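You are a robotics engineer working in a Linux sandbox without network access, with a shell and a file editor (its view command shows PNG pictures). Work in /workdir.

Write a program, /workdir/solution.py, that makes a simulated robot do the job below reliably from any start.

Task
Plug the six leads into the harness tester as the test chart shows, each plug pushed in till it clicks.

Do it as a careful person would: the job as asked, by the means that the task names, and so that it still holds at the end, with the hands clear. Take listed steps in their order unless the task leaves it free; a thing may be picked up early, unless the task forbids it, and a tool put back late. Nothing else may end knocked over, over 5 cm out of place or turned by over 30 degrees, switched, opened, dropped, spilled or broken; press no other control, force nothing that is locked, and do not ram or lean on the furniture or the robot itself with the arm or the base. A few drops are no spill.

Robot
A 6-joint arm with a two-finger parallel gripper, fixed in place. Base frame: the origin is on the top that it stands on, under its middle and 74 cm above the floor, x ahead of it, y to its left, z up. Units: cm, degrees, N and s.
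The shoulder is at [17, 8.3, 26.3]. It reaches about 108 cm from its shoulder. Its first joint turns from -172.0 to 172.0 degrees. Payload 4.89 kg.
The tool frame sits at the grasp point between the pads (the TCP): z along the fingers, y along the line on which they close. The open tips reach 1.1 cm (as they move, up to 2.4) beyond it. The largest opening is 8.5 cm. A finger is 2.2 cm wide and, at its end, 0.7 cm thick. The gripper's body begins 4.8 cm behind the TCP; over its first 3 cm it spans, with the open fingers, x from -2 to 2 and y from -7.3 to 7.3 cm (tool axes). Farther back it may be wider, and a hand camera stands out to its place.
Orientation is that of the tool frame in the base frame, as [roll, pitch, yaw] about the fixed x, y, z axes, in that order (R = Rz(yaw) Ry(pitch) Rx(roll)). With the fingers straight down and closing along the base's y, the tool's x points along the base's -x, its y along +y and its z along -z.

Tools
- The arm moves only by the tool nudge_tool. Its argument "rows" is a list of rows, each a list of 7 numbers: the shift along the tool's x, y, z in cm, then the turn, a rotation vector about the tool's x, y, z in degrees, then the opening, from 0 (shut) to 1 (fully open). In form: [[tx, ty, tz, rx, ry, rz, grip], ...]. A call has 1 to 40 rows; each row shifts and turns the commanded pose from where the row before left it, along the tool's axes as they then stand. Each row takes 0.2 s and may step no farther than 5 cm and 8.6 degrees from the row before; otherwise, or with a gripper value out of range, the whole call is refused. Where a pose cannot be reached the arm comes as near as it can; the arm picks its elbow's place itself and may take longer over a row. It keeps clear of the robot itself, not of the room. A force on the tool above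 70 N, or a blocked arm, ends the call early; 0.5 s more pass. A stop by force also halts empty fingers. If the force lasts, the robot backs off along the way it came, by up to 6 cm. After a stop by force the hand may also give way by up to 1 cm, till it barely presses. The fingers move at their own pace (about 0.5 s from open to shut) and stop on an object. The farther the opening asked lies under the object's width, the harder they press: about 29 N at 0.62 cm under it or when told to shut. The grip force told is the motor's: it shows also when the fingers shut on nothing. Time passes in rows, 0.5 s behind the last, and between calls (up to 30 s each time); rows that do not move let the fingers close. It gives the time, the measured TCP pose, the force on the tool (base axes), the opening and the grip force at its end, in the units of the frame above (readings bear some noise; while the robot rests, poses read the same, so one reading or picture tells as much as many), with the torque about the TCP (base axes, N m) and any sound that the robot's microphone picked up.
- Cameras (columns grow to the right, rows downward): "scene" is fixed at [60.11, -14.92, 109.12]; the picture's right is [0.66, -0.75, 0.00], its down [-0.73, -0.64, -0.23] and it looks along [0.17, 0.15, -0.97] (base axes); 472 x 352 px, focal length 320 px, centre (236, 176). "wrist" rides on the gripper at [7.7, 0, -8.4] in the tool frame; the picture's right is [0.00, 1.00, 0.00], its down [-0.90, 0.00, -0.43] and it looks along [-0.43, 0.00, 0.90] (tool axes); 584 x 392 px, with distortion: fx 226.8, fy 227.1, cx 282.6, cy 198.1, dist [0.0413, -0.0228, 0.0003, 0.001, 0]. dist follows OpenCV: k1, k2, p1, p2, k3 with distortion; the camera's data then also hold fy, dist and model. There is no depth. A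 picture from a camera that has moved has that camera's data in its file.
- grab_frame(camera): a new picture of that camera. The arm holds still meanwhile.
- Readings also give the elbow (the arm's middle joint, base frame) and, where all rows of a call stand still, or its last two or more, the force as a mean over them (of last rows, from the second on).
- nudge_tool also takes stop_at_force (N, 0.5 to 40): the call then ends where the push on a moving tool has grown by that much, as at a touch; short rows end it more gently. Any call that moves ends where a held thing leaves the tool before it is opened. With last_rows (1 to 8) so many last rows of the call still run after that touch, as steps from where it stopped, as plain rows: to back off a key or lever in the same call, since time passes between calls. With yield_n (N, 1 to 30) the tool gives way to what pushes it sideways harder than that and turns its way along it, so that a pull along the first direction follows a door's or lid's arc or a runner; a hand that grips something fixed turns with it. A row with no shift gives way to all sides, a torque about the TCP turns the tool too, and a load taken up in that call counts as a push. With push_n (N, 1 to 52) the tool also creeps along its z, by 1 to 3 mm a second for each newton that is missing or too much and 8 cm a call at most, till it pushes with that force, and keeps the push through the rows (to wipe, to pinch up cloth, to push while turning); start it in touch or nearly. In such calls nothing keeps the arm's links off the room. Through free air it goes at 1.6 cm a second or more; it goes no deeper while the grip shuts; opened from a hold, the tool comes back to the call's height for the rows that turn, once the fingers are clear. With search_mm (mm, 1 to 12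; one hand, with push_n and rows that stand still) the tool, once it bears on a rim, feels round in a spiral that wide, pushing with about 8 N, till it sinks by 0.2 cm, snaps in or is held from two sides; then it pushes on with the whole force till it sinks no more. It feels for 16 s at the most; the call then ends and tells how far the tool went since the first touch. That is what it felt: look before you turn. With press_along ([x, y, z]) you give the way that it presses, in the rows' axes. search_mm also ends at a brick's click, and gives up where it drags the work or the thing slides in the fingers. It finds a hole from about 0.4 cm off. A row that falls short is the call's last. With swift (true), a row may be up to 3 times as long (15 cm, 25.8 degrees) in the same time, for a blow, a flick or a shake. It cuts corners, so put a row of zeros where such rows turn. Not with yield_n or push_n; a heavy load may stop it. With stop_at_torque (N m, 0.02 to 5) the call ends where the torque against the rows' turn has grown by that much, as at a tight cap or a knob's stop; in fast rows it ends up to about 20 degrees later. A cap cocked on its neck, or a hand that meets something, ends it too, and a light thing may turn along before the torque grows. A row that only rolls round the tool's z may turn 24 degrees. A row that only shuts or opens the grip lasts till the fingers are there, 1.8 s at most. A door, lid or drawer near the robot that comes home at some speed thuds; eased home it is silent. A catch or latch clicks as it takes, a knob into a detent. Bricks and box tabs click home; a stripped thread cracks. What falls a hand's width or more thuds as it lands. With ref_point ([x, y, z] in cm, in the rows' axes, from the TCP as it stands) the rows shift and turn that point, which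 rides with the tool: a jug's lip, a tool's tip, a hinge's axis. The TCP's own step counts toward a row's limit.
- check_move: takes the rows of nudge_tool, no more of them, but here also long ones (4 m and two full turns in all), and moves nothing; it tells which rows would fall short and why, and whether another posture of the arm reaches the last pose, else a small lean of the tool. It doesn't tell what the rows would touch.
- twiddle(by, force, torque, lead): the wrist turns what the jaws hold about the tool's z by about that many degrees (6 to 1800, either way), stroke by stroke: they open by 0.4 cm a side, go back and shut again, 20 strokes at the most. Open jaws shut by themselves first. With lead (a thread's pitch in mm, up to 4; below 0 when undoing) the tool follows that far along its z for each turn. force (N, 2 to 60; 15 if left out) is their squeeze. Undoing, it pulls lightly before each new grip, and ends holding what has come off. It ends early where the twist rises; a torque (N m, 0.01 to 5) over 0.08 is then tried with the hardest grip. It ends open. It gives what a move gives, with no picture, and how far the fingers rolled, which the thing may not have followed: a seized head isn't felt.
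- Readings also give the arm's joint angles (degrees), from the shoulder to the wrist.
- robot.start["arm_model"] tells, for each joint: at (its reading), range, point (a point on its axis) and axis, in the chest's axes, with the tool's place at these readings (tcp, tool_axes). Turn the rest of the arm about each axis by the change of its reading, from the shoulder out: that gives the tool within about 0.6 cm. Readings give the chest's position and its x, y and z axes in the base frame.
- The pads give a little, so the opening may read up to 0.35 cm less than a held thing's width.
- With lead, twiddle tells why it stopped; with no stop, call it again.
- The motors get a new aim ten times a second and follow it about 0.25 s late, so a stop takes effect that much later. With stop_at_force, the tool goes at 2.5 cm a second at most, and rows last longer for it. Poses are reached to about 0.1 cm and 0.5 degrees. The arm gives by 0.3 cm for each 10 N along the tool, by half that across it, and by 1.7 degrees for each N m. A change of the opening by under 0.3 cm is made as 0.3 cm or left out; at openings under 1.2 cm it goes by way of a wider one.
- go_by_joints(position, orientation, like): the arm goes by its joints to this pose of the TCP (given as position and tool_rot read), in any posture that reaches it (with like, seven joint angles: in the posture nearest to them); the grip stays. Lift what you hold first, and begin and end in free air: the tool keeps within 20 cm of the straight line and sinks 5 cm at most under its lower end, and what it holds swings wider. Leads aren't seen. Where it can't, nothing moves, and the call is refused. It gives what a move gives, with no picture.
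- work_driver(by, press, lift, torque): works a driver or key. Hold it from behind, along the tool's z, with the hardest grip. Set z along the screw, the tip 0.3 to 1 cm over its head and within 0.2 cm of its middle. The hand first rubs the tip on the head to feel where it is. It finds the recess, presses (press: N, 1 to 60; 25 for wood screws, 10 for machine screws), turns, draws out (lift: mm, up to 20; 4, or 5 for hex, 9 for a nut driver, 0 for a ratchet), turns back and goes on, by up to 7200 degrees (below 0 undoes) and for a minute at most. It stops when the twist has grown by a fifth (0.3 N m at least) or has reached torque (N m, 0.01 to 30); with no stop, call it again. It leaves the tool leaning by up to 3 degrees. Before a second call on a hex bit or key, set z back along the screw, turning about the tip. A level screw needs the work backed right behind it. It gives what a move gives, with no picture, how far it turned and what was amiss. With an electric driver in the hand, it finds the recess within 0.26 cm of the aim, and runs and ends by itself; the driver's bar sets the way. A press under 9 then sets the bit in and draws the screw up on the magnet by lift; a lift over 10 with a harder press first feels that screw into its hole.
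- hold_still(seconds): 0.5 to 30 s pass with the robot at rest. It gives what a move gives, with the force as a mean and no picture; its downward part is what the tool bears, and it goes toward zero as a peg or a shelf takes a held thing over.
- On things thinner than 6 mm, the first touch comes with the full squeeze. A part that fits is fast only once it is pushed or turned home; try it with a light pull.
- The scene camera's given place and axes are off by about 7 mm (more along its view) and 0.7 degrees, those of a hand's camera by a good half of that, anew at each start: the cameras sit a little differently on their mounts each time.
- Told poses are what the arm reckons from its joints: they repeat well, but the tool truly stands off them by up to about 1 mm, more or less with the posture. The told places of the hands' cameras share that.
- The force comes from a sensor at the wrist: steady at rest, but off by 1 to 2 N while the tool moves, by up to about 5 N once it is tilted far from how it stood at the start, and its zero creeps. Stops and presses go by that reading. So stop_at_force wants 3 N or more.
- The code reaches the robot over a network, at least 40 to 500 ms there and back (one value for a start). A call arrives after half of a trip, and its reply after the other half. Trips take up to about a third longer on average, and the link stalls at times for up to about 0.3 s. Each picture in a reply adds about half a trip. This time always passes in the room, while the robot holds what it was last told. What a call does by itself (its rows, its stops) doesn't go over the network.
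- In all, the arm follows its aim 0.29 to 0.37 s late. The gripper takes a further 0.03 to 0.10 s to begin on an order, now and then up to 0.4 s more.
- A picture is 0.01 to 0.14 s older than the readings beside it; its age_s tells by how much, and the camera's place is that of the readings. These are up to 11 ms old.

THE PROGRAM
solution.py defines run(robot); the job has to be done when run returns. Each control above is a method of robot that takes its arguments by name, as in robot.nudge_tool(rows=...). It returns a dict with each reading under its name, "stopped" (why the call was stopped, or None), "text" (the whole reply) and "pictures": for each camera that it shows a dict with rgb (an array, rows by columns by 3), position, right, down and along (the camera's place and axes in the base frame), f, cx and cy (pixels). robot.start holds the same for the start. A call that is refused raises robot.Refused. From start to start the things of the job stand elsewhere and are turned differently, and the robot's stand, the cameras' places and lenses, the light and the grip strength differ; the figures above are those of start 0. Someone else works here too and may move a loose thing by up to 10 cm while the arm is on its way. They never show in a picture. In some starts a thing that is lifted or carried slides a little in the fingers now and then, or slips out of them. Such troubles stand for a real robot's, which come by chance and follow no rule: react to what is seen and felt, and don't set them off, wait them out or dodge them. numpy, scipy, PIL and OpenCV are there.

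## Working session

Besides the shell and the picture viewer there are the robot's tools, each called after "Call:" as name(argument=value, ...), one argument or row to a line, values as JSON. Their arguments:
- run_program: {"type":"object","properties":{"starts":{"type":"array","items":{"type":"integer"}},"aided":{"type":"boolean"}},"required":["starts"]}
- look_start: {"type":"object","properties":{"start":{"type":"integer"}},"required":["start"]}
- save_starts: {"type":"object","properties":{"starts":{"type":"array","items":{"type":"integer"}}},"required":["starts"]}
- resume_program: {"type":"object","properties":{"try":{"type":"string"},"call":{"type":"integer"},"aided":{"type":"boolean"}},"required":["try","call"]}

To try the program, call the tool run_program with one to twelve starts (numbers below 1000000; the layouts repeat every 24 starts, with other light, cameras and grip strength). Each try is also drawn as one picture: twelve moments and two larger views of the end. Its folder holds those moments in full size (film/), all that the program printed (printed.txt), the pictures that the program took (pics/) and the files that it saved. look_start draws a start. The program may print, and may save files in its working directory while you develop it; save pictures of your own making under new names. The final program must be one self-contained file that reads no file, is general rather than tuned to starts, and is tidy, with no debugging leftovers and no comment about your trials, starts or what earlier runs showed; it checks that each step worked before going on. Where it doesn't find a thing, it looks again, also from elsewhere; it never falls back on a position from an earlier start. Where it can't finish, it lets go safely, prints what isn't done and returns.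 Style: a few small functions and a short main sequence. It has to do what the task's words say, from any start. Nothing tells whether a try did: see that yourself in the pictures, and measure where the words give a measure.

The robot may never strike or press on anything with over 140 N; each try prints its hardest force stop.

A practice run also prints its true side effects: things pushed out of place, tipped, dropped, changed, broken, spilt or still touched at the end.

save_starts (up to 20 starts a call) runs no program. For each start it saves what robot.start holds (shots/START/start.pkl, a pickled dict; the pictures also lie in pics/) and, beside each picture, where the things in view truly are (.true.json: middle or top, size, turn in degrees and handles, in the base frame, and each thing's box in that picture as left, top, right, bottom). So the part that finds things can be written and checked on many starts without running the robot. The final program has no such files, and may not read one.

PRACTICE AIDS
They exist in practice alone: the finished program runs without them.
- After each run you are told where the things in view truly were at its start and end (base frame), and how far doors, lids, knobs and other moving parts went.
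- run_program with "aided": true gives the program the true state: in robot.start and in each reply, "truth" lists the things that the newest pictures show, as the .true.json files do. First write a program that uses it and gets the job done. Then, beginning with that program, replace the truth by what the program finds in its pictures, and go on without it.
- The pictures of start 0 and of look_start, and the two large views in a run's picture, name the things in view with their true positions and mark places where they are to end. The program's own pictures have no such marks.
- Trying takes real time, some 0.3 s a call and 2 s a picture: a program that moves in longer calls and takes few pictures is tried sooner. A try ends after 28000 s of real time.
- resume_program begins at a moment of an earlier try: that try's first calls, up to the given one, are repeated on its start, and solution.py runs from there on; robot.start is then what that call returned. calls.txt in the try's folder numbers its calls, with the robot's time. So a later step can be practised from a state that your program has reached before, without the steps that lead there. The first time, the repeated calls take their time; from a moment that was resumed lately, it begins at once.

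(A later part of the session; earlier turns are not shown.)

View /workdir/tmp/a.png

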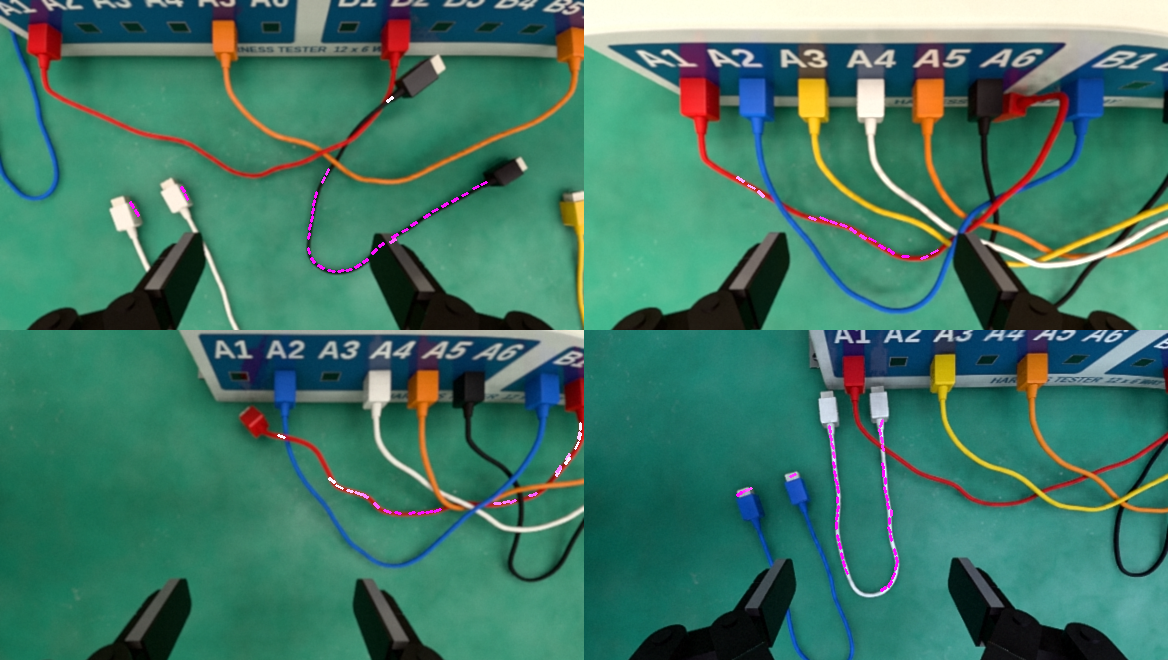

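```bash
cd /workdir && ls && wc -l p*.py main_a.py dev.py && cat build.sh final.sh && cat p1_base.py
```

```text
__pycache__
build.sh
data.py
dev.py
edge.py
final.sh
find0.py
geo0.py
geo1.py
geo2.py
lg.sh
lib0.py
main_a.py
main_x.py
ms.sh
old
p1_base.py
p2_tester.py
p3_see.py
p4_bench.py
p5_handle.py
pics
runs
seat.py
shots
sm.sh
solution.py
start0
stats.py
tm.py
tmp
tt.py
tv.py
vf.py
vg.py
vm.py
  220 p1_base.py
  125 p2_tester.py
  277 p3_see.py
  165 p4_bench.py
  495 p5_handle.py
   44 main_a.py
   56 dev.py
 1382 total
#!/bin/bash
cd /workdir; cat p1_base.py p2_tester.py p3_see.py p4_bench.py p5_handle.py dev.py ${1:-main_a.py} > solution.py; python -m py_compile solution.py; python -m pyflakes solution.py 2>/dev/null
#!/bin/bash
# tidy build without logging -> solution.py
cd /workdir; for f in p1_base.py p2_tester.py p3_see.py p4_bench.py p5_handle.py main_a.py; do python - $f <<'PY'
import sys,re
s=''.join(l for l in open(sys.argv[1]) if not re.match(r'\s*log\(',l))
print(s.strip('\n')+'\n\n')
PY
done | python -c "import sys;print(sys.stdin.read().rstrip('\n'))" > solution.py; python -m py_compile solution.py; python -m pyflakes solution.py 2>/dev/null; grep -n 'log(\|truth\|feel(' solution.py
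"""Plug six leads into the harness tester as its test chart shows.

Lengths are in cm, angles in degrees. Work is planned in the tester's frame: its origin is on the
bench under the middle of the socket face, x runs from A1 to B6, y into the tester and z up.
"""
import contextlib
import functools
import itertools
import re
from dataclasses import dataclass, replace

import cv2
import numpy as np
from scipy.ndimage import gaussian_filter1d, map_coordinates
from scipy.optimize import least_squares
from scipy.spatial.transform import Rotation

CHART = {"red": ("A1", "B2"), "blue": ("A2", "B1"), "yellow": ("A3", "B4"),
         "white": ("A4", "B5"), "orange": ("A5", "B6"), "black": ("A6", "B3")}
COLOUR_OF = {name: colour for colour, names in CHART.items() for name in names}

# The tester: its case, the two blue panels on its face and the sockets.
CASE_HALF, CASE_DEPTH, CASE_TOP = 28.0, 9.0, 10.3
PANEL_X, PANEL_Z = (1.3, 26.7), (2.46, 9.26)
SOCKET_FIRST, SOCKET_PITCH, SOCKET_Z = 3.5, 4.2, 4.65
BENCH_FRONT, BENCH_HALF = -32.0, 50.0

# A plug, from its middle: y points to the nose.
BODY = np.array(list(itertools.product((-0.96, 0.96), (-1.2, 1.4), (-0.8, 0.8))))
NOSE = np.array(list(itertools.product((-0.7, 0.7), (1.4, 2.25), (-0.5, 0.5))))
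BOOT = np.array([(x * r, y, z * r) for y, r in ((-1.2, 0.4), (-2.6, 0.25)) for x in (-1, 1) for z in (-1, 1)])
NOSE_TIP = np.array([0.0, 2.25, 0.0])
PLUG_WIDTH, LYING_Z, SEATED_Y, CABLE_Z, CABLE_LENGTH = 1.9, 0.8, -1.42, 0.25, 39.0
CELL = 0.15

# The arm and its hand.
UPPER_ARM, FOREARM, SIDE_STEP, WRIST_STEP, HAND_LENGTH = 42.5, 39.2, 13.4, 10.0, 24.2
FULL_OPEN, TIP, PAD_HALF = 8.5, 2.4, 1.1
CAMERA = np.array([7.7, 0.0, -8.4])
UP = np.array([0.0, 0.0, 1.0])

# Getting about: a height clear of all leads, a pose that every other is reached from, and places to look from.
SAFE_Z, APPROACH, CARRY_Z = 8.5, 6.5, 8.0
HUB = (np.array([0.0, -20.0, 14.0]), np.array([0.0, 0.0, 25.0]))
SURVEY = [(0, -19, 28), (-23, -19, 28), (23, -19, 28), (12, -27, 28), (-12, -27, 28), (-36, -10, 28), (36, -10, 28),
          (-12, -8, 22), (12, -8, 22)]

# Offsets (x, z, roll) at which a plug is aimed till it enters, and how far a seated plug may seem to stand out.
AIMS = [(0, -0.05, 0), (0, -0.3, 0), (0, 0.22, 0), (0, -0.05, -4), (0, -0.05, 4), (-0.25, -0.05, 0), (0.25, -0.05, 0),
        (0, -0.55, 0), (0, 0.5, 0), (0, -0.05, -8), (0, -0.05, 8)]
FLUSH = 0.22
ROUNDS = 3


class Trouble(Exception):
    """A step did not work."""


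# ---------------------------------------------------------------- geometry

def turn(axes, angles):
    return Rotation.from_euler(axes, angles, degrees=True).as_matrix()


def corners(box):
    return np.array(list(itertools.product(*box)))


def wrap(angle):
    return (angle + 180.0) % 360.0 - 180.0


FINGERS_DOWN = np.array([[0.0, 1.0, 0.0], [1.0, 0.0, 0.0], [0.0, 0.0, -1.0]])


def hand_axes(angles):
    """Tool axes for (heading, roll, tilt); at zero the fingers hang down, camera toward the tester."""
    return turn("ZYX", angles) @ FINGERS_DOWN


def hand_angles(axes):
    return Rotation.from_matrix(axes @ FINGERS_DOWN.T).as_euler("ZYX", degrees=True)


def socket_place(name):
    number = int(name[1])
    side, steps = (-1, 6 - number) if name[0] == "A" else (1, number - 1)
    return np.array([side * (SOCKET_FIRST + SOCKET_PITCH * steps), 0.0, SOCKET_Z])


@dataclass
class View:
    """A picture with its camera's place and axes (right, down, along) in some frame."""
    picture: dict
    place: np.ndarray
    axes: np.ndarray

    @classmethod
    def of(cls, picture, tester=(0, 0, 0), mount=(0,) * 6):
        """The view in the frame of a tester at (x, y, yaw), with the camera mount's error taken out."""
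        axes = np.column_stack([picture["right"], picture["down"], picture["along"]])
        place = picture["position"] + axes @ mount[:3] - [tester[0], tester[1], 0]
        back = turn("z", -tester[2])
        return cls(picture, back @ place, back @ axes @ Rotation.from_rotvec(mount[3:], degrees=True).as_matrix())

    def pixels(self, points):
        pic = self.picture
        local = (points - self.place) @ self.axes
        x, y = np.moveaxis(local[..., :2] / np.maximum(local[..., 2:], 1e-3), -1, 0).clip(-3, 3)
        k1, k2, p1, p2, _ = pic.get("dist", np.zeros(5))
        r2 = np.minimum(x * x + y * y, 2.8)
        gain = 1 + k1 * r2 + k2 * r2 * r2
        return np.stack([pic["f"] * (x * gain + 2 * p1 * x * y + p2 * (r2 + 2 * x * x)) + pic["cx"],
                         pic.get("fy", pic["f"]) * (y * gain + p1 * (r2 + 2 * y * y) + 2 * p2 * x * y) + pic["cy"]], -1)

    def sees(self, points, border=6):
        pixels = self.pixels(points)
        size = np.array(self.picture["rgb"].shape[1::-1])
        return ((pixels > border) & (pixels < size - border)).all(-1)

    def flatten(self, image, xs, ys, z):
        """The image as it falls on the level plane at height z."""
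        x, y = np.meshgrid(xs, ys)
        pixels = self.pixels(np.stack([x, y, np.full_like(x, z)], -1)).astype(np.float32)
        return cv2.remap(image, pixels[..., 0], pixels[..., 1], cv2.INTER_LINEAR)


# ---------------------------------------------------------------- the arm

class Arm:
    """Moves and pictures in the tester's frame."""

    def __init__(self, robot):
        self.robot = robot
        self.reply = robot.start
        self.tester = np.zeros(3)
        self.mount = np.zeros(6)
        self.white = np.full(3, 180.0)
        self.hand = None
        self.opening = FULL_OPEN
        self.sounds = []
        self.shoulder = np.add(robot.start["chest position"], robot.start["arm_model"]["point"][0])

    def pose(self):
        back = turn("z", -self.tester[2])
        place = back @ (np.array(self.reply["position"]) - [*self.tester[:2], 0])
        return place, hand_angles(back @ turn("xyz", self.reply["tool_rot"]))

    def in_reach(self, place, angles, margin=0.25):
        """Whether the arm takes this pose in its working posture, neither stretched nor folded too far."""
        forth = turn("z", self.tester[2])
        axes = forth @ hand_axes(angles)
        wrist = forth @ place + [*self.tester[:2], 0] - HAND_LENGTH * axes[:, 2] - self.shoulder
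        radius = np.hypot(*wrist[:2])
        if radius < 2 * SIDE_STEP:
            return False
        swing = np.arctan2(wrist[1], wrist[0]) - np.arcsin(SIDE_STEP / radius)
        side = np.array([-np.sin(swing), np.cos(swing), 0.0])
        link = np.cross(axes[:, 2], side)
        link /= np.linalg.norm(link)
        span = np.linalg.norm(wrist - SIDE_STEP * side - WRIST_STEP * link)
        last_joint = np.degrees(np.arctan2(link @ axes[:, 1], -link @ axes[:, 0]))
        unwound = np.degrees(swing) + 90 - self.tester[2] - angles[0]
        return 17.5 < span < UPPER_ARM + FOREARM - margin and abs(unwound + wrap(last_joint - unwound)) < 171

    def rows(self, path, step=4.0, swing=7.0):
        """Rows that lead from the present pose through the (place, angles) poses of a path."""
        place, angles = self.pose()
        rows = []
        for goal, goal_angles in path:
            shift, change = np.subtract(goal, place), np.subtract(goal_angles, angles)
            count = int(np.ceil(max(np.linalg.norm(shift) / step, np.abs(change).sum() / swing, 1e-6)))
            for _ in range(count):
                axes = hand_axes(angles)
                place, angles = place + shift / count, angles + change / count
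                spin = Rotation.from_matrix(axes.T @ hand_axes(angles)).as_rotvec(degrees=True)
                rows.append([*(axes.T @ shift / count).tolist(), *spin.tolist(), self.opening / FULL_OPEN])
        return rows

    def call(self, control, **arguments):
        """Use one of the robot's controls, and note the clicks of plugs going in and coming out."""
        try:
            reply = getattr(self.robot, control)(**arguments)
        except self.robot.Refused as refusal:
            raise Trouble(f"a call was refused: {refusal}") from refusal
        self.sounds += re.findall("snap|pop", " ".join(re.findall("heard:.*", reply["text"])))
        return reply

    def can_follow(self, path):
        return "would fall short" not in self.call("check_move", rows=self.rows(path, 8.0, 16.0)[:40])["text"]

    def move(self, *path, step=4.0, force=None):
        """Follow a path. With a force limit, say whether it got to the end; else it has to get there."""
        rows = self.rows(path, step)
        limit = {"stop_at_force": force} if force else {}
        for first in range(0, len(rows), 40):
            self.reply = self.call("nudge_tool", rows=rows[first:first + 40], **limit)
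            if self.reply["stopped"]:
                break
        place, angles = self.pose()
        arrived = np.linalg.norm(place - path[-1][0]) < 0.8 and abs(wrap(angles - path[-1][1])).max() < 3
        if not force and not arrived:
            raise Trouble("the arm did not get to a pose")
        return arrived and not self.reply["stopped"]

    def shift(self, offset, **options):
        place, angles = self.pose()
        return self.move((place + offset, angles), **options)

    def grip(self, opening):
        self.opening = opening
        self.reply = self.call("nudge_tool", rows=[[0, 0, 0, 0, 0, 0, opening / FULL_OPEN]])
        return self.reply["grip_width"]

    def picture(self, camera="wrist"):
        return self.call("grab_frame", camera=camera)["pictures"][camera]

    def look(self):
        return View.of(self.picture(), self.tester, self.mount)
```

```bash
cd /workdir && cat p5_handle.py
```

```text
# ---------------------------------------------------------------- gripping

@dataclass
class Grasp:
    """A pose of the hand with its opening, and the plug that it takes. With a run-up it comes low, along the plug."""
    place: np.ndarray
    angles: np.ndarray
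    opening: float
    plug: Plug
    run_up: float = 0.0
    cost: float = 0.0

    @property
    def pose(self):
        return self.place, self.angles

    def way_in(self):
        entry = self.place + self.run_up * turn("z", self.plug.angles[0])[:, 1]
        along = hand_axes(self.angles)[:, 2]
        return [(entry + height * along / along[2], self.angles) for height in (APPROACH, 4.0, 0.0)] + [self.pose]

    def carrying(self, nose, angles=(0, 0, 0)):
        """The hand's pose that has the plug's nose at this place, and the plug at these angles."""
        change = turn("ZYX", angles) @ self.plug.axes.T
        return nose + change @ (self.place - self.plug.points(NOSE_TIP)), hand_angles(change @ hand_axes(self.angles))

    def carried(self, place, angles):
        """The plug, when the hand is at this pose."""
        change = hand_axes(angles) @ hand_axes(self.angles).T
        return Plug(self.plug.colour, place + change @ (self.plug.place - self.place),
                    Rotation.from_matrix(change @ self.plug.axes).as_euler("ZYX", degrees=True))

    def finger_clutter(self, sights, inner, place):
        """How much lies at the tips and beside the fingers at some place, from a distance off the middle outward."""
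        return np.array([clutter(sights, place + both_sides(lattice(
            ((-1.3, 1.3), (inner, self.opening / 2 + 0.85), depths), (9, 4, 5))) @ hand_axes(self.angles).T)
            for depths in ((1.2, TIP - 0.1), (-2.4, 0.6))])


def plug_grasp(plug, tilt, skew=0, front=0.85, lift=0.2, run_up=0.0):
    """Fingers on both sides of a plug, their front edge so far before its middle and their tips so high."""
    plug = replace(plug, angles=plug.angles + [skew, 0, 0])
    axes = hand_axes((0, 0, tilt))
    tips = corners(((-PAD_HALF, PAD_HALF), (0,), (TIP,))) @ axes.T
    place = [0, front - tips[:, 1].max(), lift - LYING_Z - tips[:, 2].min()]
    return Grasp(plug.points(place), hand_angles(plug.axes @ axes), 2.75 + 0.04 * abs(skew), plug, run_up)


def seat_angles(arm, grasp, socket, roll=0):
    """The angles of a held plug at which the arm reaches a socket: square, or at the end of its reach a little askew."""
    deep = socket_place(socket) + [0, 0.6, 0]
    leans = (np.array([side * askew, side * askew / 10 + roll, 0]) for askew in np.arange(0, 6.5, 0.1) for side in (-1, 1))
    return next((angles for angles in leans if arm.in_reach(*grasp.carrying(deep, angles), margin=0.15)), None)


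def tilts_for(arm, plug, socket):
    """The tilts of the hand with which a plug gets into a socket, each with how far askew; the squarest come first."""
    leans = {tilt: seat_angles(arm, plug_grasp(plug, tilt), socket) for tilt in (22, 32, 10, 40, 47)}
    found = sorted(((tilt, abs(lean[0])) for tilt, lean in leans.items() if lean is not None), key=lambda option: option[1])
    if not found:
        raise Trouble(f"{socket} is out of reach")
    return found


def ways_to_socket(bench, grasp, socket):
    """Paths that lift a plug and bring it before its socket; a first plug spreads its lead along the bench's front."""
    mouth, lean = socket_place(socket), seat_angles(bench.arm, grasp, socket)
    nose = grasp.plug.points(NOSE_TIP)
    lanes = (-14, -10, -5) if len(bench.open_sockets(grasp.plug.colour)) == 2 else (-7, -4)
    if bench.loops_around(grasp.plug.place):
        lanes = sorted({max(lane, min(nose[1], -3.5)) for lane in lanes})
    lifted = raised(grasp.pose, CARRY_Z - grasp.plug.place[2])
    clear = lifted[0] - [0, max(nose[1] + 3.0, 0), 0], lifted[1]
    for lane in lanes if lean is not None else ():
        for inward in (1, 4):
            way = [lifted, clear, grasp.carrying(np.array([mouth[0] - inward * np.sign(mouth[0]), lane, CARRY_Z]), lean),
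                   grasp.carrying(mouth + [0.12 * lean[0], -3.2, 1.2], lean)]
            if bench.is_open_way([grasp.pose] + way, 2.0, ignore_seated=True):
                yield way
                break


def plan_grasp(bench, plug, sights, socket):
    """The best grasp in which a loose plug can go into its socket, or None. A run-up pushes aside what lies on it."""
    options, tilts = [], tilts_for(bench.arm, plug, socket)
    for (tilt, askew), skew, (front, lift), run_up in itertools.product(
            tilts, (0, -14, 14), ((0.85, 0.2), (0.85, 0.5), (0.3, 0.2), (0.3, 0.5)), (0, -2.3, 2, 4, 6)):
        if run_up and (skew or front < 0.5):
            continue
        grasp = plug_grasp(plug, tilt, skew, front, lift, run_up)
        inner = 1.25 + 0.02 * abs(skew)
        grasp.cost = (0.004 * abs(tilt - tilts[0][0]) + 0.4 * (askew - tilts[0][1]) + 0.018 * abs(skew)
                      + 0.1 * (0.85 - front) + 0.15 * (lift - 0.2) + bench.chance.uniform(0, 0.03)
                      + grasp.finger_clutter(sights, inner, grasp.way_in()[2][0]) @ [3, 5])
        if run_up:
            grasp.cost += 0.15 + 0.03 * max(run_up, 0) + grasp.finger_clutter(sights, inner, grasp.place) @ [0.4, 1.5]
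        options.append(grasp)
    return next((grasp for grasp in sorted(options, key=lambda grasp: grasp.cost)
                 if bench.can_take(grasp) and any(ways_to_socket(bench, grasp, socket))), None)


def take(bench, grasp, opening=0.0):
    """Come down on a grasp and shut the fingers; gives the width of what they hold."""
    arm = bench.arm
    over, near, entry, _ = grasp.way_in()
    bench.travel(over, grasp.opening)
    arm.move(near)
    if not arm.move(entry, step=0.5, force=6):
        if arm.pose()[0][2] > entry[0][2] + 0.4:
            raise Trouble("the fingers came down on something")
        arm.shift(0.12 * UP)
    if grasp.run_up and not arm.shift(grasp.place - entry[0], step=0.4, force=5):
        raise Trouble("the fingers ran into something")
    return arm.grip(opening)


def let_go(bench, opening=2.8):
    """Open the fingers a little and draw them out, up and away from the tester."""
    arm = bench.arm
    if arm.opening <= 1:
        arm.grip(opening if arm.reply["grip_width"] < 2.3 else arm.reply["grip_width"] + 0.8)
    place, angles = arm.pose()
    if place[2] < SAFE_Z:
        along = hand_axes(angles)[:, 2]
        out = place + 2.5 * along / along[2], angles
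        ways = [out, raised(out, max(SAFE_Z + 1 - out[0][2], 1))], [raised((place, angles), SAFE_Z + 1 - place[2])]
        arm.move(*ways[not arm.in_reach(*ways[0][-1])], step=1.0, force=15)


# ---------------------------------------------------------------- moving a plug to a better spot

def hides(colour, plug):
    """How much a lead, once it hangs between its sockets, is in the way of a loose plug."""
    left, right = (socket_place(name)[0] for name in CHART[colour])
    x = np.linspace(left, right, 41)
    y = -4 - 0.43 * np.sqrt(CABLE_LENGTH ** 2 - (right - left) ** 2) * (1 - abs(np.linspace(-1, 1, 41)) ** 1.5)
    near = np.clip(1.6 - np.hypot(x - plug.place[0], y - plug.place[1]).min() / 3.5, 0, 1)
    inside = left < plug.place[0] < right and plug.place[1] > np.interp(plug.place[0], x, y)
    beneath = plug.place[1] > -7 and min(abs(plug.place[0] - left), abs(plug.place[0] - right)) < 4.5
    return max(near, 0.5 * inside, 2 * beneath)


def free_spots(bench, plug, sights, socket):
    """Poses to which a plug can be swung on its cable, with room to be gripped there; the best come first."""
    anchors = [socket_place(name) + [0, -4, 0] for name in CHART[plug.colour] if name in bench.seated]
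    room = lattice(((-2.8, 2.8), (-4.5, 2.5), (-0.5, 1.7)), (12, 15, 2))
    spots = []
    for across, along in itertools.product(np.arange(-15.0, 16.0, 2.5), np.arange(-20.0, 11.0, 2.5)):
        place = (plug.place + turn("z", plug.angles[0]) @ [across, along, 0]) * [1, 1, 0] + LYING_Z * UP
        spot = Plug(plug.colour, place, np.array([wrap(plug.angles[0] - np.degrees(np.arctan(across / 14))), 0, 0]))
        slack = all(np.linalg.norm(place - anchor) < CABLE_LENGTH - 4 for anchor in anchors)
        if slack and -27 < place[1] < -7 and abs(place[0]) < 38 and np.hypot(across, along) > 3:
            points = spot.points(room)
            unseen = 1 - np.max([sight.shows("shown", points) for sight in sights], axis=0).mean()
            spots.append((6 * clutter(sights, points, plug.colour) + 0.7 * unseen + 0.015 * np.hypot(across, along)
                          + 0.002 * abs(spot.angles[0]) + 0.012 * abs(place[1] + 19) + bench.chance.uniform(0, 0.1)
                          + 0.8 * max(hides(colour, spot) for colour in CHART if colour != plug.colour), spot))
    tilt = tilts_for(bench.arm, plug, socket)[0][0]
    return ((cost, spot) for cost, spot in sorted(spots, key=lambda option: option[0])
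            if bench.can_take(plug_grasp(spot, tilt)))


def cable_grasps(bench, plug, sights):
    """Pinches on the cable behind a plug; those near the plug, on this cable alone and with room come first."""
    flat = Plug(plug.colour, plug.place * [1, 1, 0] + LYING_Z * UP, plug.angles * [1, 0, 0])
    options = []
    for step, (point, heading, seen) in enumerate(trace_cable(sights, plug, 18)):
        others = clutter(sights, point + lattice(((-0.6, 0.6), (-1.5, 1.5), (0, 0.3)), (5, 11, 2)) @ turn("z", heading).T, plug.colour)
        for side, skew, tilt in itertools.product((0, 180), (0, -25, 25), (5, 25, 45)) if seen > 0.6 else ():
            angles = np.array([wrap(heading + side + skew), 0.0, tilt])
            axes = hand_axes(angles)
            lowest = point * [1, 1, 0] + turn("z", angles[0]) @ [0, -PAD_HALF * (1 - tilt / 60), 0.06]
            grasp = Grasp(lowest - TIP * axes[:, 2] + PAD_HALF * axes[:, 0], angles, 1.6 + 0.03 * abs(skew), flat)
            if bench.is_free(*grasp.pose, grasp.opening):
                grasp.cost = (0.025 * abs(step - 1.5) + 0.003 * tilt + 0.005 * abs(skew) + 0.0005 * abs(angles[0]) + 2 * others
                              + grasp.finger_clutter(sights, 0.5 + 0.02 * abs(skew), grasp.place) @ [4, 8]
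                              + bench.chance.uniform(0, 0.1))
                options.append(grasp)
    return (grasp for grasp in sorted(options, key=lambda grasp: grasp.cost) if bench.can_take(grasp))


def swept_clutter(grasp, path, sights):
    """How much lies in the way of the fingertips and of the plug, as the shut hand follows a path."""
    plug_points = lattice(((-0.9, 0.9), (-2.5, 2.2), (-0.2, 1.0)), (3, 6, 2))
    tip_points = lattice(((-1.1, 1.1), (-0.55 * grasp.opening, 0.55 * grasp.opening), (0, TIP)), (3, 3, 3))
    total = 0.0
    for start, end in zip([grasp.pose] + path, path):
        length = np.linalg.norm(end[0] - start[0])
        poses = [np.split(pose, 2) for pose in np.linspace(np.concatenate(start), np.concatenate(end), int(length) + 2)[1:]]
        points = np.vstack([np.vstack([grasp.carried(*pose).points(plug_points), pose[0] + tip_points @ hand_axes(pose[1]).T])
                            for pose in poses])
        total += length * clutter(sights, points, grasp.plug.colour)
    return total


def plan_pull(bench, plug, sights, socket):
    """A pinch on a plug's cable and the path that lifts or draws the plug to a free spot, or None."""
    spots = list(itertools.islice(free_spots(bench, plug, sights, socket), 16))
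    options = []
    for grasp in itertools.islice(cable_grasps(bench, plug, sights), 6):
        rod = (grasp.place - plug.place) * [1, 1, 0]
        for (cost, spot), lift in itertools.product(spots, (0.7, 4.0) if np.linalg.norm(rod) < 8 else (0.7,)):
            end = grasp.carrying(spot.points(NOSE_TIP), spot.angles)
            path = [raised(grasp.pose, lift), raised(end, lift), raised(end, 0.3)]
            if bench.strains(grasp.place, end[0]) or lift > 1 and bench.strains(plug.place, spot.place):
                continue
            shoved = max(-(spot.place - plug.place) @ rod / np.linalg.norm(rod), 0) * (lift < 1)
            options.append((grasp.cost + cost + 0.1 * shoved + 0.6 * swept_clutter(grasp, path[:2], sights), grasp, path, spot))
    for cost, grasp, path, spot in sorted(options, key=lambda option: option[0]):
        if bench.is_open_way(path, grasp.opening):
            log("pull", plug.colour, round(cost, 2), round(grasp.cost, 2), grasp.place.round(1), grasp.angles.round(), "lift", round(path[0][0][2] - grasp.place[2], 1), "to", spot.place.round(1), spot.angles.round())
            return grasp, path, spot
    return None


def pull_free(bench, plug, sights, socket):
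    """Move an awkward plug by its cable to where it can be gripped; says whether a way was found."""
    plan = plan_pull(bench, plug, sights + bench.look_behind(plug), socket)
    if plan is None:
        return False
    grasp, path, spot = plan
    width = take(bench, grasp)
    log("pinch", width)
    if not 0.12 < width < 0.55:
        raise Trouble(f"the {plug.colour} cable was not pinched alone")
    if not bench.arm.move(*path, step=0.4, force=4):
        log("pull stopped", feel(bench.arm))
        back = (grasp.place - bench.arm.pose()[0]) * [1, 1, 0]
        bench.arm.shift(back * 3 / max(np.linalg.norm(back), 3), step=0.4, force=4)
        bench.arm.shift((path[-1][0] - bench.arm.pose()[0]) * UP, step=0.4, force=4)
    let_go(bench, 1.6)
    bench.last_seen[plug.colour] = spot.place
    return True


def lay_down(bench, grasp, spots, roll=0):
    """Lay a held plug on the first of these spots that the hand gets to."""
    arm = bench.arm
    place, angles = arm.pose()
    if grasp.carried(place, angles).points(NOSE_TIP)[1] > -2.5 and place[2] > SOCKET_Z:
        arm.shift([0, -3, 0], step=0.5, force=25)
    for spot in spots:
        start, end = arm.pose(), grasp.carrying(spot.points(NOSE_TIP) + (0.2 + abs(roll) / 30) * UP, spot.angles + [0, roll, 0])
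        path = [raised(start, max(CARRY_Z - grasp.carried(*start).place[2], 0)), raised(end, CARRY_Z - spot.place[2]), end]
        if arm.reply["grip_width"] > 1 and bench.is_open_way([start] + path, 2.0, ignore_seated=True):
            log("lay down", spot.place.round(1), spot.angles.round(), roll)
            if arm.move(*path[:2], step=1.0, force=6):
                arm.move(end, step=0.5, force=5)
                bench.last_seen[spot.colour] = spot.place
                return
    if arm.reply["grip_width"] > 1 and grasp.carried(*arm.pose()).place[1] < -7:
        arm.shift((grasp.place - arm.pose()[0]) * UP, step=0.5, force=4)


# ---------------------------------------------------------------- plugging in

def check_hold(bench, grasp):
    """The grasp, corrected by how far the picture shows the plug to have slid along its length."""
    arm = bench.arm
    view, plug = arm.look(), grasp.carried(*arm.pose())
    window = np.zeros(view.picture["rgb"].shape[:2], np.uint8)
    for box in (((-0.8, 0.8), (-2.6, 1.6), (0.6, 0.8)), ((-1.6, 1.6), (1.5, 3.4), (0.6, 0.8))):
        cv2.fillConvexPoly(window, cv2.convexHull(view.pixels(plug.points(corners(box))).round().astype(np.int32)), 1)
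    fitted = fit_plug([Sight(view, arm.white, window == 0)], plug, ("along",))
    slid = (fitted.place - plug.place) @ plug.axes[:, 1]
    log("hold", arm.reply["grip_width"], "slid", round(slid, 2), round(fitted.match, 2), truth_near(bench, plug))
    if fitted.match < 0.3 or not -0.7 < slid < 1.0:
        raise Trouble(f"the {plug.colour} plug is not in its place between the fingers")
    return replace(grasp, plug=replace(grasp.plug, place=grasp.plug.points([0, slid, 0])))


def press(bench, grasp, socket, lean):
    """Push a held plug at its socket, and rock it where it sticks; says whether it clicked, and how deep it went."""
    arm = bench.arm
    for pitch in (0, 6, -6):
        heard, nose = len(arm.sounds), grasp.carried(*arm.pose()).points(NOSE_TIP)
        angles = lean + [0, 0, pitch]
        arm.move(grasp.carrying(nose, angles), grasp.carrying(nose * [1, 0, 1] + [0, 2.3, 0], angles),
                 step=0.15, force=22 + abs(lean[0]))
        depth = grasp.carried(*arm.pose()).points(NOSE_TIP)[1]
        log("push", socket, (0, 0, pitch), (grasp.carried(*arm.pose()).points(NOSE_TIP) - socket_place(socket)).round(2), arm.reply["grip_width"], arm.sounds[heard:], bool(arm.reply["stopped"]), lean.round(1))
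        if arm.sounds[heard:][-1:] == ["snap"]:
            return True, depth
        if arm.reply["grip_width"] < 1.5 or depth > 1.2:
            raise Trouble(f"the plug gave way in the fingers at {socket}")
        if depth < 0.25 or not arm.reply["stopped"] or abs(lean[0]) > 2:
            break
    return False, depth


def is_wedged(arm):
    """Whether the held plug resists a small move to the side."""
    start = arm.pose()
    free = arm.shift([-0.6 * np.sign(start[0][0]), 0, 0], step=0.1, force=6)
    arm.move(start, step=0.2, force=20)
    return not free


def push_home(bench, grasp, socket):
    """Get a held plug into its socket, aiming a little otherwise where it does not enter; says whether it clicked."""
    arm = bench.arm
    for x, z, roll in AIMS:
        lean = seat_angles(arm, grasp, socket, roll)
        if lean is None:
            continue
        nose = grasp.carried(*arm.pose()).points(NOSE_TIP)
        out = [grasp.carrying(nose * [1, 0, 1] + [0, -0.7, 0], lean)] if nose[1] > -0.7 else []
        arm.move(*out, grasp.carrying(socket_place(socket) + [x, -0.7, z], lean), step=0.5, force=25 if out else 10)
        clicked, depth = press(bench, grasp, socket, lean)
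        if clicked or depth > 0.3 and is_wedged(arm):
            return clicked
    raise Trouble(f"the plug did not enter {socket}")


def way_out(bench, grasp, sights):
    """The pose to which a held plug is slid, low over the bench, so that no other lead lies on it when it is lifted."""
    beside = lattice(((-1.35, 1.35), (-4.0, 2.6), (0.4, 2.8)), (2, 34, 3))
    options = []
    for across, along in itertools.product((0, -2.5, 2.5), (0, -2, 2, -3.5, 3.5, -5, 5)):
        pose = grasp.place + turn("z", grasp.plug.angles[0]) @ [across, along, 0.4], grasp.angles
        plug = grasp.carried(*pose)
        is_clear = plug.points(NOSE_TIP)[1] < -1 and bench.is_free(*pose, 2.0) and not bench.strains(grasp.place, pose[0])
        if across == along == 0 or is_clear and along * grasp.run_up >= 0:
            options.append((7 * clutter(sights, plug.points(beside), plug.colour) + 0.5 * swept_clutter(grasp, [pose], sights)
                            + 0.03 * abs(along) + 0.06 * abs(across) + 0.3 * bool(grasp.run_up and not along), across, along, pose))
    log("out", [(round(float(o[0]), 2), *o[1:3]) for o in (options[0], min(options))])
    return min(options)[-1]


def carry(bench, grasp, sights, socket):
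    """Bring a held plug before its socket, slowly among finished leads; where its lead catches, take another way."""
    out = way_out(bench, grasp, sights)
    grasp = replace(grasp, place=out[0], plug=grasp.carried(*out))
    step, force = (0.2, 4.5) if bench.loops_around(grasp.plug.place) else (0.5, 6)
    bench.arm.move(out, step=step, force=force)
    for way in ways_to_socket(bench, grasp, socket):
        if bench.arm.move(*way, step=step, force=force):
            return
        log("caught", feel(bench.arm))
        if bench.arm.reply["grip_width"] < 1.5:
            raise Trouble(f"the {grasp.plug.colour} plug slipped from the fingers")
    raise Trouble(f"the {grasp.plug.colour} lead was caught on the way")


def pick_up(bench, grasp):
    """Take a plug; one that stands on an edge is gripped again with the hand rolled. Gives the grasp as it came out."""
    arm, level = bench.arm, grasp
    width = take(bench, grasp)
    log("grasp", grasp.angles.round(1), grasp.opening, "run-up", grasp.run_up, round(grasp.cost, 2), width)
    for roll in (14, -14, 28, -28) if 2.09 < width < 2.55 else ():
        plug = replace(level.plug, place=level.plug.place + abs(roll) / 50 * UP, angles=level.plug.angles + [0, roll, 0])
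        place, angles = level.carrying(plug.points(NOSE_TIP), plug.angles)
        if abs(width - PLUG_WIDTH) > 0.1 and bench.is_free(place, angles, level.opening):
            grasp = replace(level, place=place, angles=angles, plug=plug)
            arm.grip(level.opening)
            arm.move(grasp.pose, force=6)
            width = arm.grip(0.0)
            log("regrip", roll, width)
    if not 1.45 < width < 2.5:
        raise Trouble(f"the {grasp.plug.colour} plug is not between the fingers")
    return check_hold(bench, grasp)


def set_aside(bench, grasp, sights, socket):
    """Lay a held plug on a free spot; one that lay on its side is rolled on the way."""
    spots = (spot for _, spot in free_spots(bench, grasp.plug, sights, socket)
             if not bench.strains(grasp.plug.place, spot.place))
    roll = bench.chance.choice((-30, 30)) if bench.arm.reply["grip_width"] < 1.78 else 0
    lay_down(bench, grasp, [*itertools.islice(spots, 2), grasp.plug], roll)
    let_go(bench)


def insert(bench, grasp, sights, socket):
    """Take a plug, carry it to its socket and push it home. Where that fails, lay it on a free spot."""
    grasp = pick_up(bench, grasp)
    try:
        if not -0.12 < bench.arm.reply["grip_width"] - PLUG_WIDTH < 0.2:
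            raise Trouble(f"the {grasp.plug.colour} plug lies on its side or edge")
        carry(bench, grasp, sights, socket)
        grasp = check_hold(bench, grasp)
        clicked = push_home(bench, grasp, socket)
    except Trouble as trouble:
        log("failed", trouble)
        set_aside(bench, grasp, sights, socket)
        raise
    let_go(bench)
    if clicked:
        bench.seated.add(socket)
    else:
        reseat(bench, socket)


# ---------------------------------------------------------------- plugs that stick in their sockets

def grasp_in_socket(bench, socket, gap, from_behind=False):
    """A grasp on a plug that stands so far out of its socket: on its sides, or behind its shoulders."""
    for roll, tilt in itertools.product((0, -3.5, 3.5, -7, 7, -9, 9), (32, 42, 22)):
        plug = Plug(COLOUR_OF[socket], socket_place(socket) + [0, SEATED_Y - gap, 0], np.array([0.0, roll, 0.0]))
        behind = {"front": BODY[0, 1], "lift": LYING_Z - 2 * PAD_HALF * np.sin(np.radians(tilt))}
        grasp = plug_grasp(plug, tilt, **behind if from_behind else {})
        if bench.can_take(grasp, ignore_seated=True) and bench.arm.in_reach(grasp.place + [0, 1.5, 0], grasp.angles):
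            return grasp
    raise Trouble(f"the plug in {socket} is out of reach")


def tamp(bench, socket):
    """Push the plug in a socket on from behind, a fingertip on each side of its cable; says whether it clicked."""
    arm, heard = bench.arm, len(bench.arm.sounds)
    take(bench, grasp_in_socket(bench, socket, 1.1, from_behind=True), opening=1.0)
    arm.shift([0, 2.5, 0], step=0.15, force=24)
    log("tamp", socket, arm.sounds[heard:], feel(arm)[:22])
    arm.shift([0, -0.9, 0], step=0.5, force=24)
    let_go(bench)
    return "snap" in arm.sounds[heard:]


def reseat(bench, socket):
    """Push home a plug that sticks short of its seat; one that stays stuck is drawn out for a new try."""
    clicked = socket in bench.seated
    bench.seated.discard(socket)
    for _ in range(3):
        clicked |= tamp(bench, socket)
        gap = bench.look_at_sockets([socket]).get(socket)
        if gap is None:
            return
        if clicked and gap < FLUSH:
            return bench.seated.add(socket)
    grasp = grasp_in_socket(bench, socket, gap)
    if abs(take(bench, grasp) - PLUG_WIDTH) < 0.25:
        lay_down(bench, grasp, [Plug(grasp.plug.colour, np.array([0.8 * grasp.place[0], -12, LYING_Z]), np.zeros(3))])
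    raise Trouble(f"the plug did not click into {socket}")


def check_sockets(bench, names):
    """Look at some sockets, and push home the plugs that stick in them short of the click; says whether all was well."""
    gaps = bench.look_at_sockets(names)
    doubtful = [name for name in names if name not in bench.seated or gaps.get(name, np.inf) > FLUSH]
    bench.seated -= set(doubtful) - set(gaps)
    for name in [name for name in doubtful if name in gaps]:
        try:
            reseat(bench, name)
        except Trouble as trouble:
            log("TROUBLE", trouble)
            let_go(bench)
    return not doubtful


# ---------------------------------------------------------------- what to do next

def pair_ends(plugs, sockets):
    """Each loose plug with its socket, the left one with A; the one that spreads the lead more comes first."""
    if len(sockets) == 1 or len(plugs) == 1:
        return [(plugs[0], min(sockets, key=lambda name: abs(socket_place(name)[0] - plugs[0].place[0])))]
    right = sum(plug.axes[:, 0] for plug in plugs) + [0.3, 0, 0]
    left, right = sorted(plugs, key=lambda plug: plug.place @ right)
    spreads = [abs(socket_place(name)[0] - other.place[0]) for name, other in zip(sockets, (right, left))]
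    return [(left, sockets[0]), (right, sockets[1])][::1 if spreads[0] > spreads[1] else -1]


def plug_in(bench, colour, tries=8):
    """Get one more plug of a lead into its socket, freeing it first where it is awkward; says whether it went."""
    open_before, pulls, misses = bench.open_sockets(colour), 0, 0
    for attempt in range(tries):
        try:
            ends = pair_ends(bench.find(colour), bench.open_sockets(colour))
            plug, socket = ends[attempt // 4 % len(ends)]
            plug, sights = bench.inspect(plug)
            grasp = plan_grasp(bench, plug, sights, socket)
            log("plug", colour, socket, plug.place.round(2), plug.angles.round(1), round(plug.match, 2), grasp and round(grasp.cost, 2), truth_near(bench, plug))
            awkward = grasp is None or grasp.cost > 0.9 + 0.4 * pulls or misses > 2 * pulls + 1
            pulls += awkward
            if not (awkward and pull_free(bench, plug, sights, socket)) and grasp:
                insert(bench, grasp, sights, socket)
        except Trouble as trouble:
            log("TROUBLE", trouble)
            misses += 1
            let_go(bench)
            bench.go_home()
            check_sockets(bench, bench.open_sockets(colour))
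        if "pop" in bench.arm.sounds:
            check_sockets(bench, COLOUR_OF)
            bench.arm.sounds.clear()
        if bench.seated.intersection(open_before):
            return True
    return False


def next_lead(bench, colours):
    """The first lead of the order that takes begun and upper ones first and hangs the fewest over loose plugs."""
    found, sights = bench.survey(colours)
    above = {colour: set().union(*(lying_on(sights, plug) for plug in plugs)) for colour, plugs in found.items()}
    cost = {(early, late): 1.2 * (late in above[early]) + sum(hides(early, plug) for plug in found[late])
            + 0.4 * (len(bench.open_sockets(late)) == 1) for early in found for late in found}
    log({colour: ([(*p.place[:2].round().astype(int).tolist(), round(p.angles[0])) for p in plugs], *above[colour]) for colour, plugs in found.items()})
    return min(itertools.permutations(found), key=lambda order: sum(cost[pair] for pair in itertools.combinations(order, 2)))[0]
```

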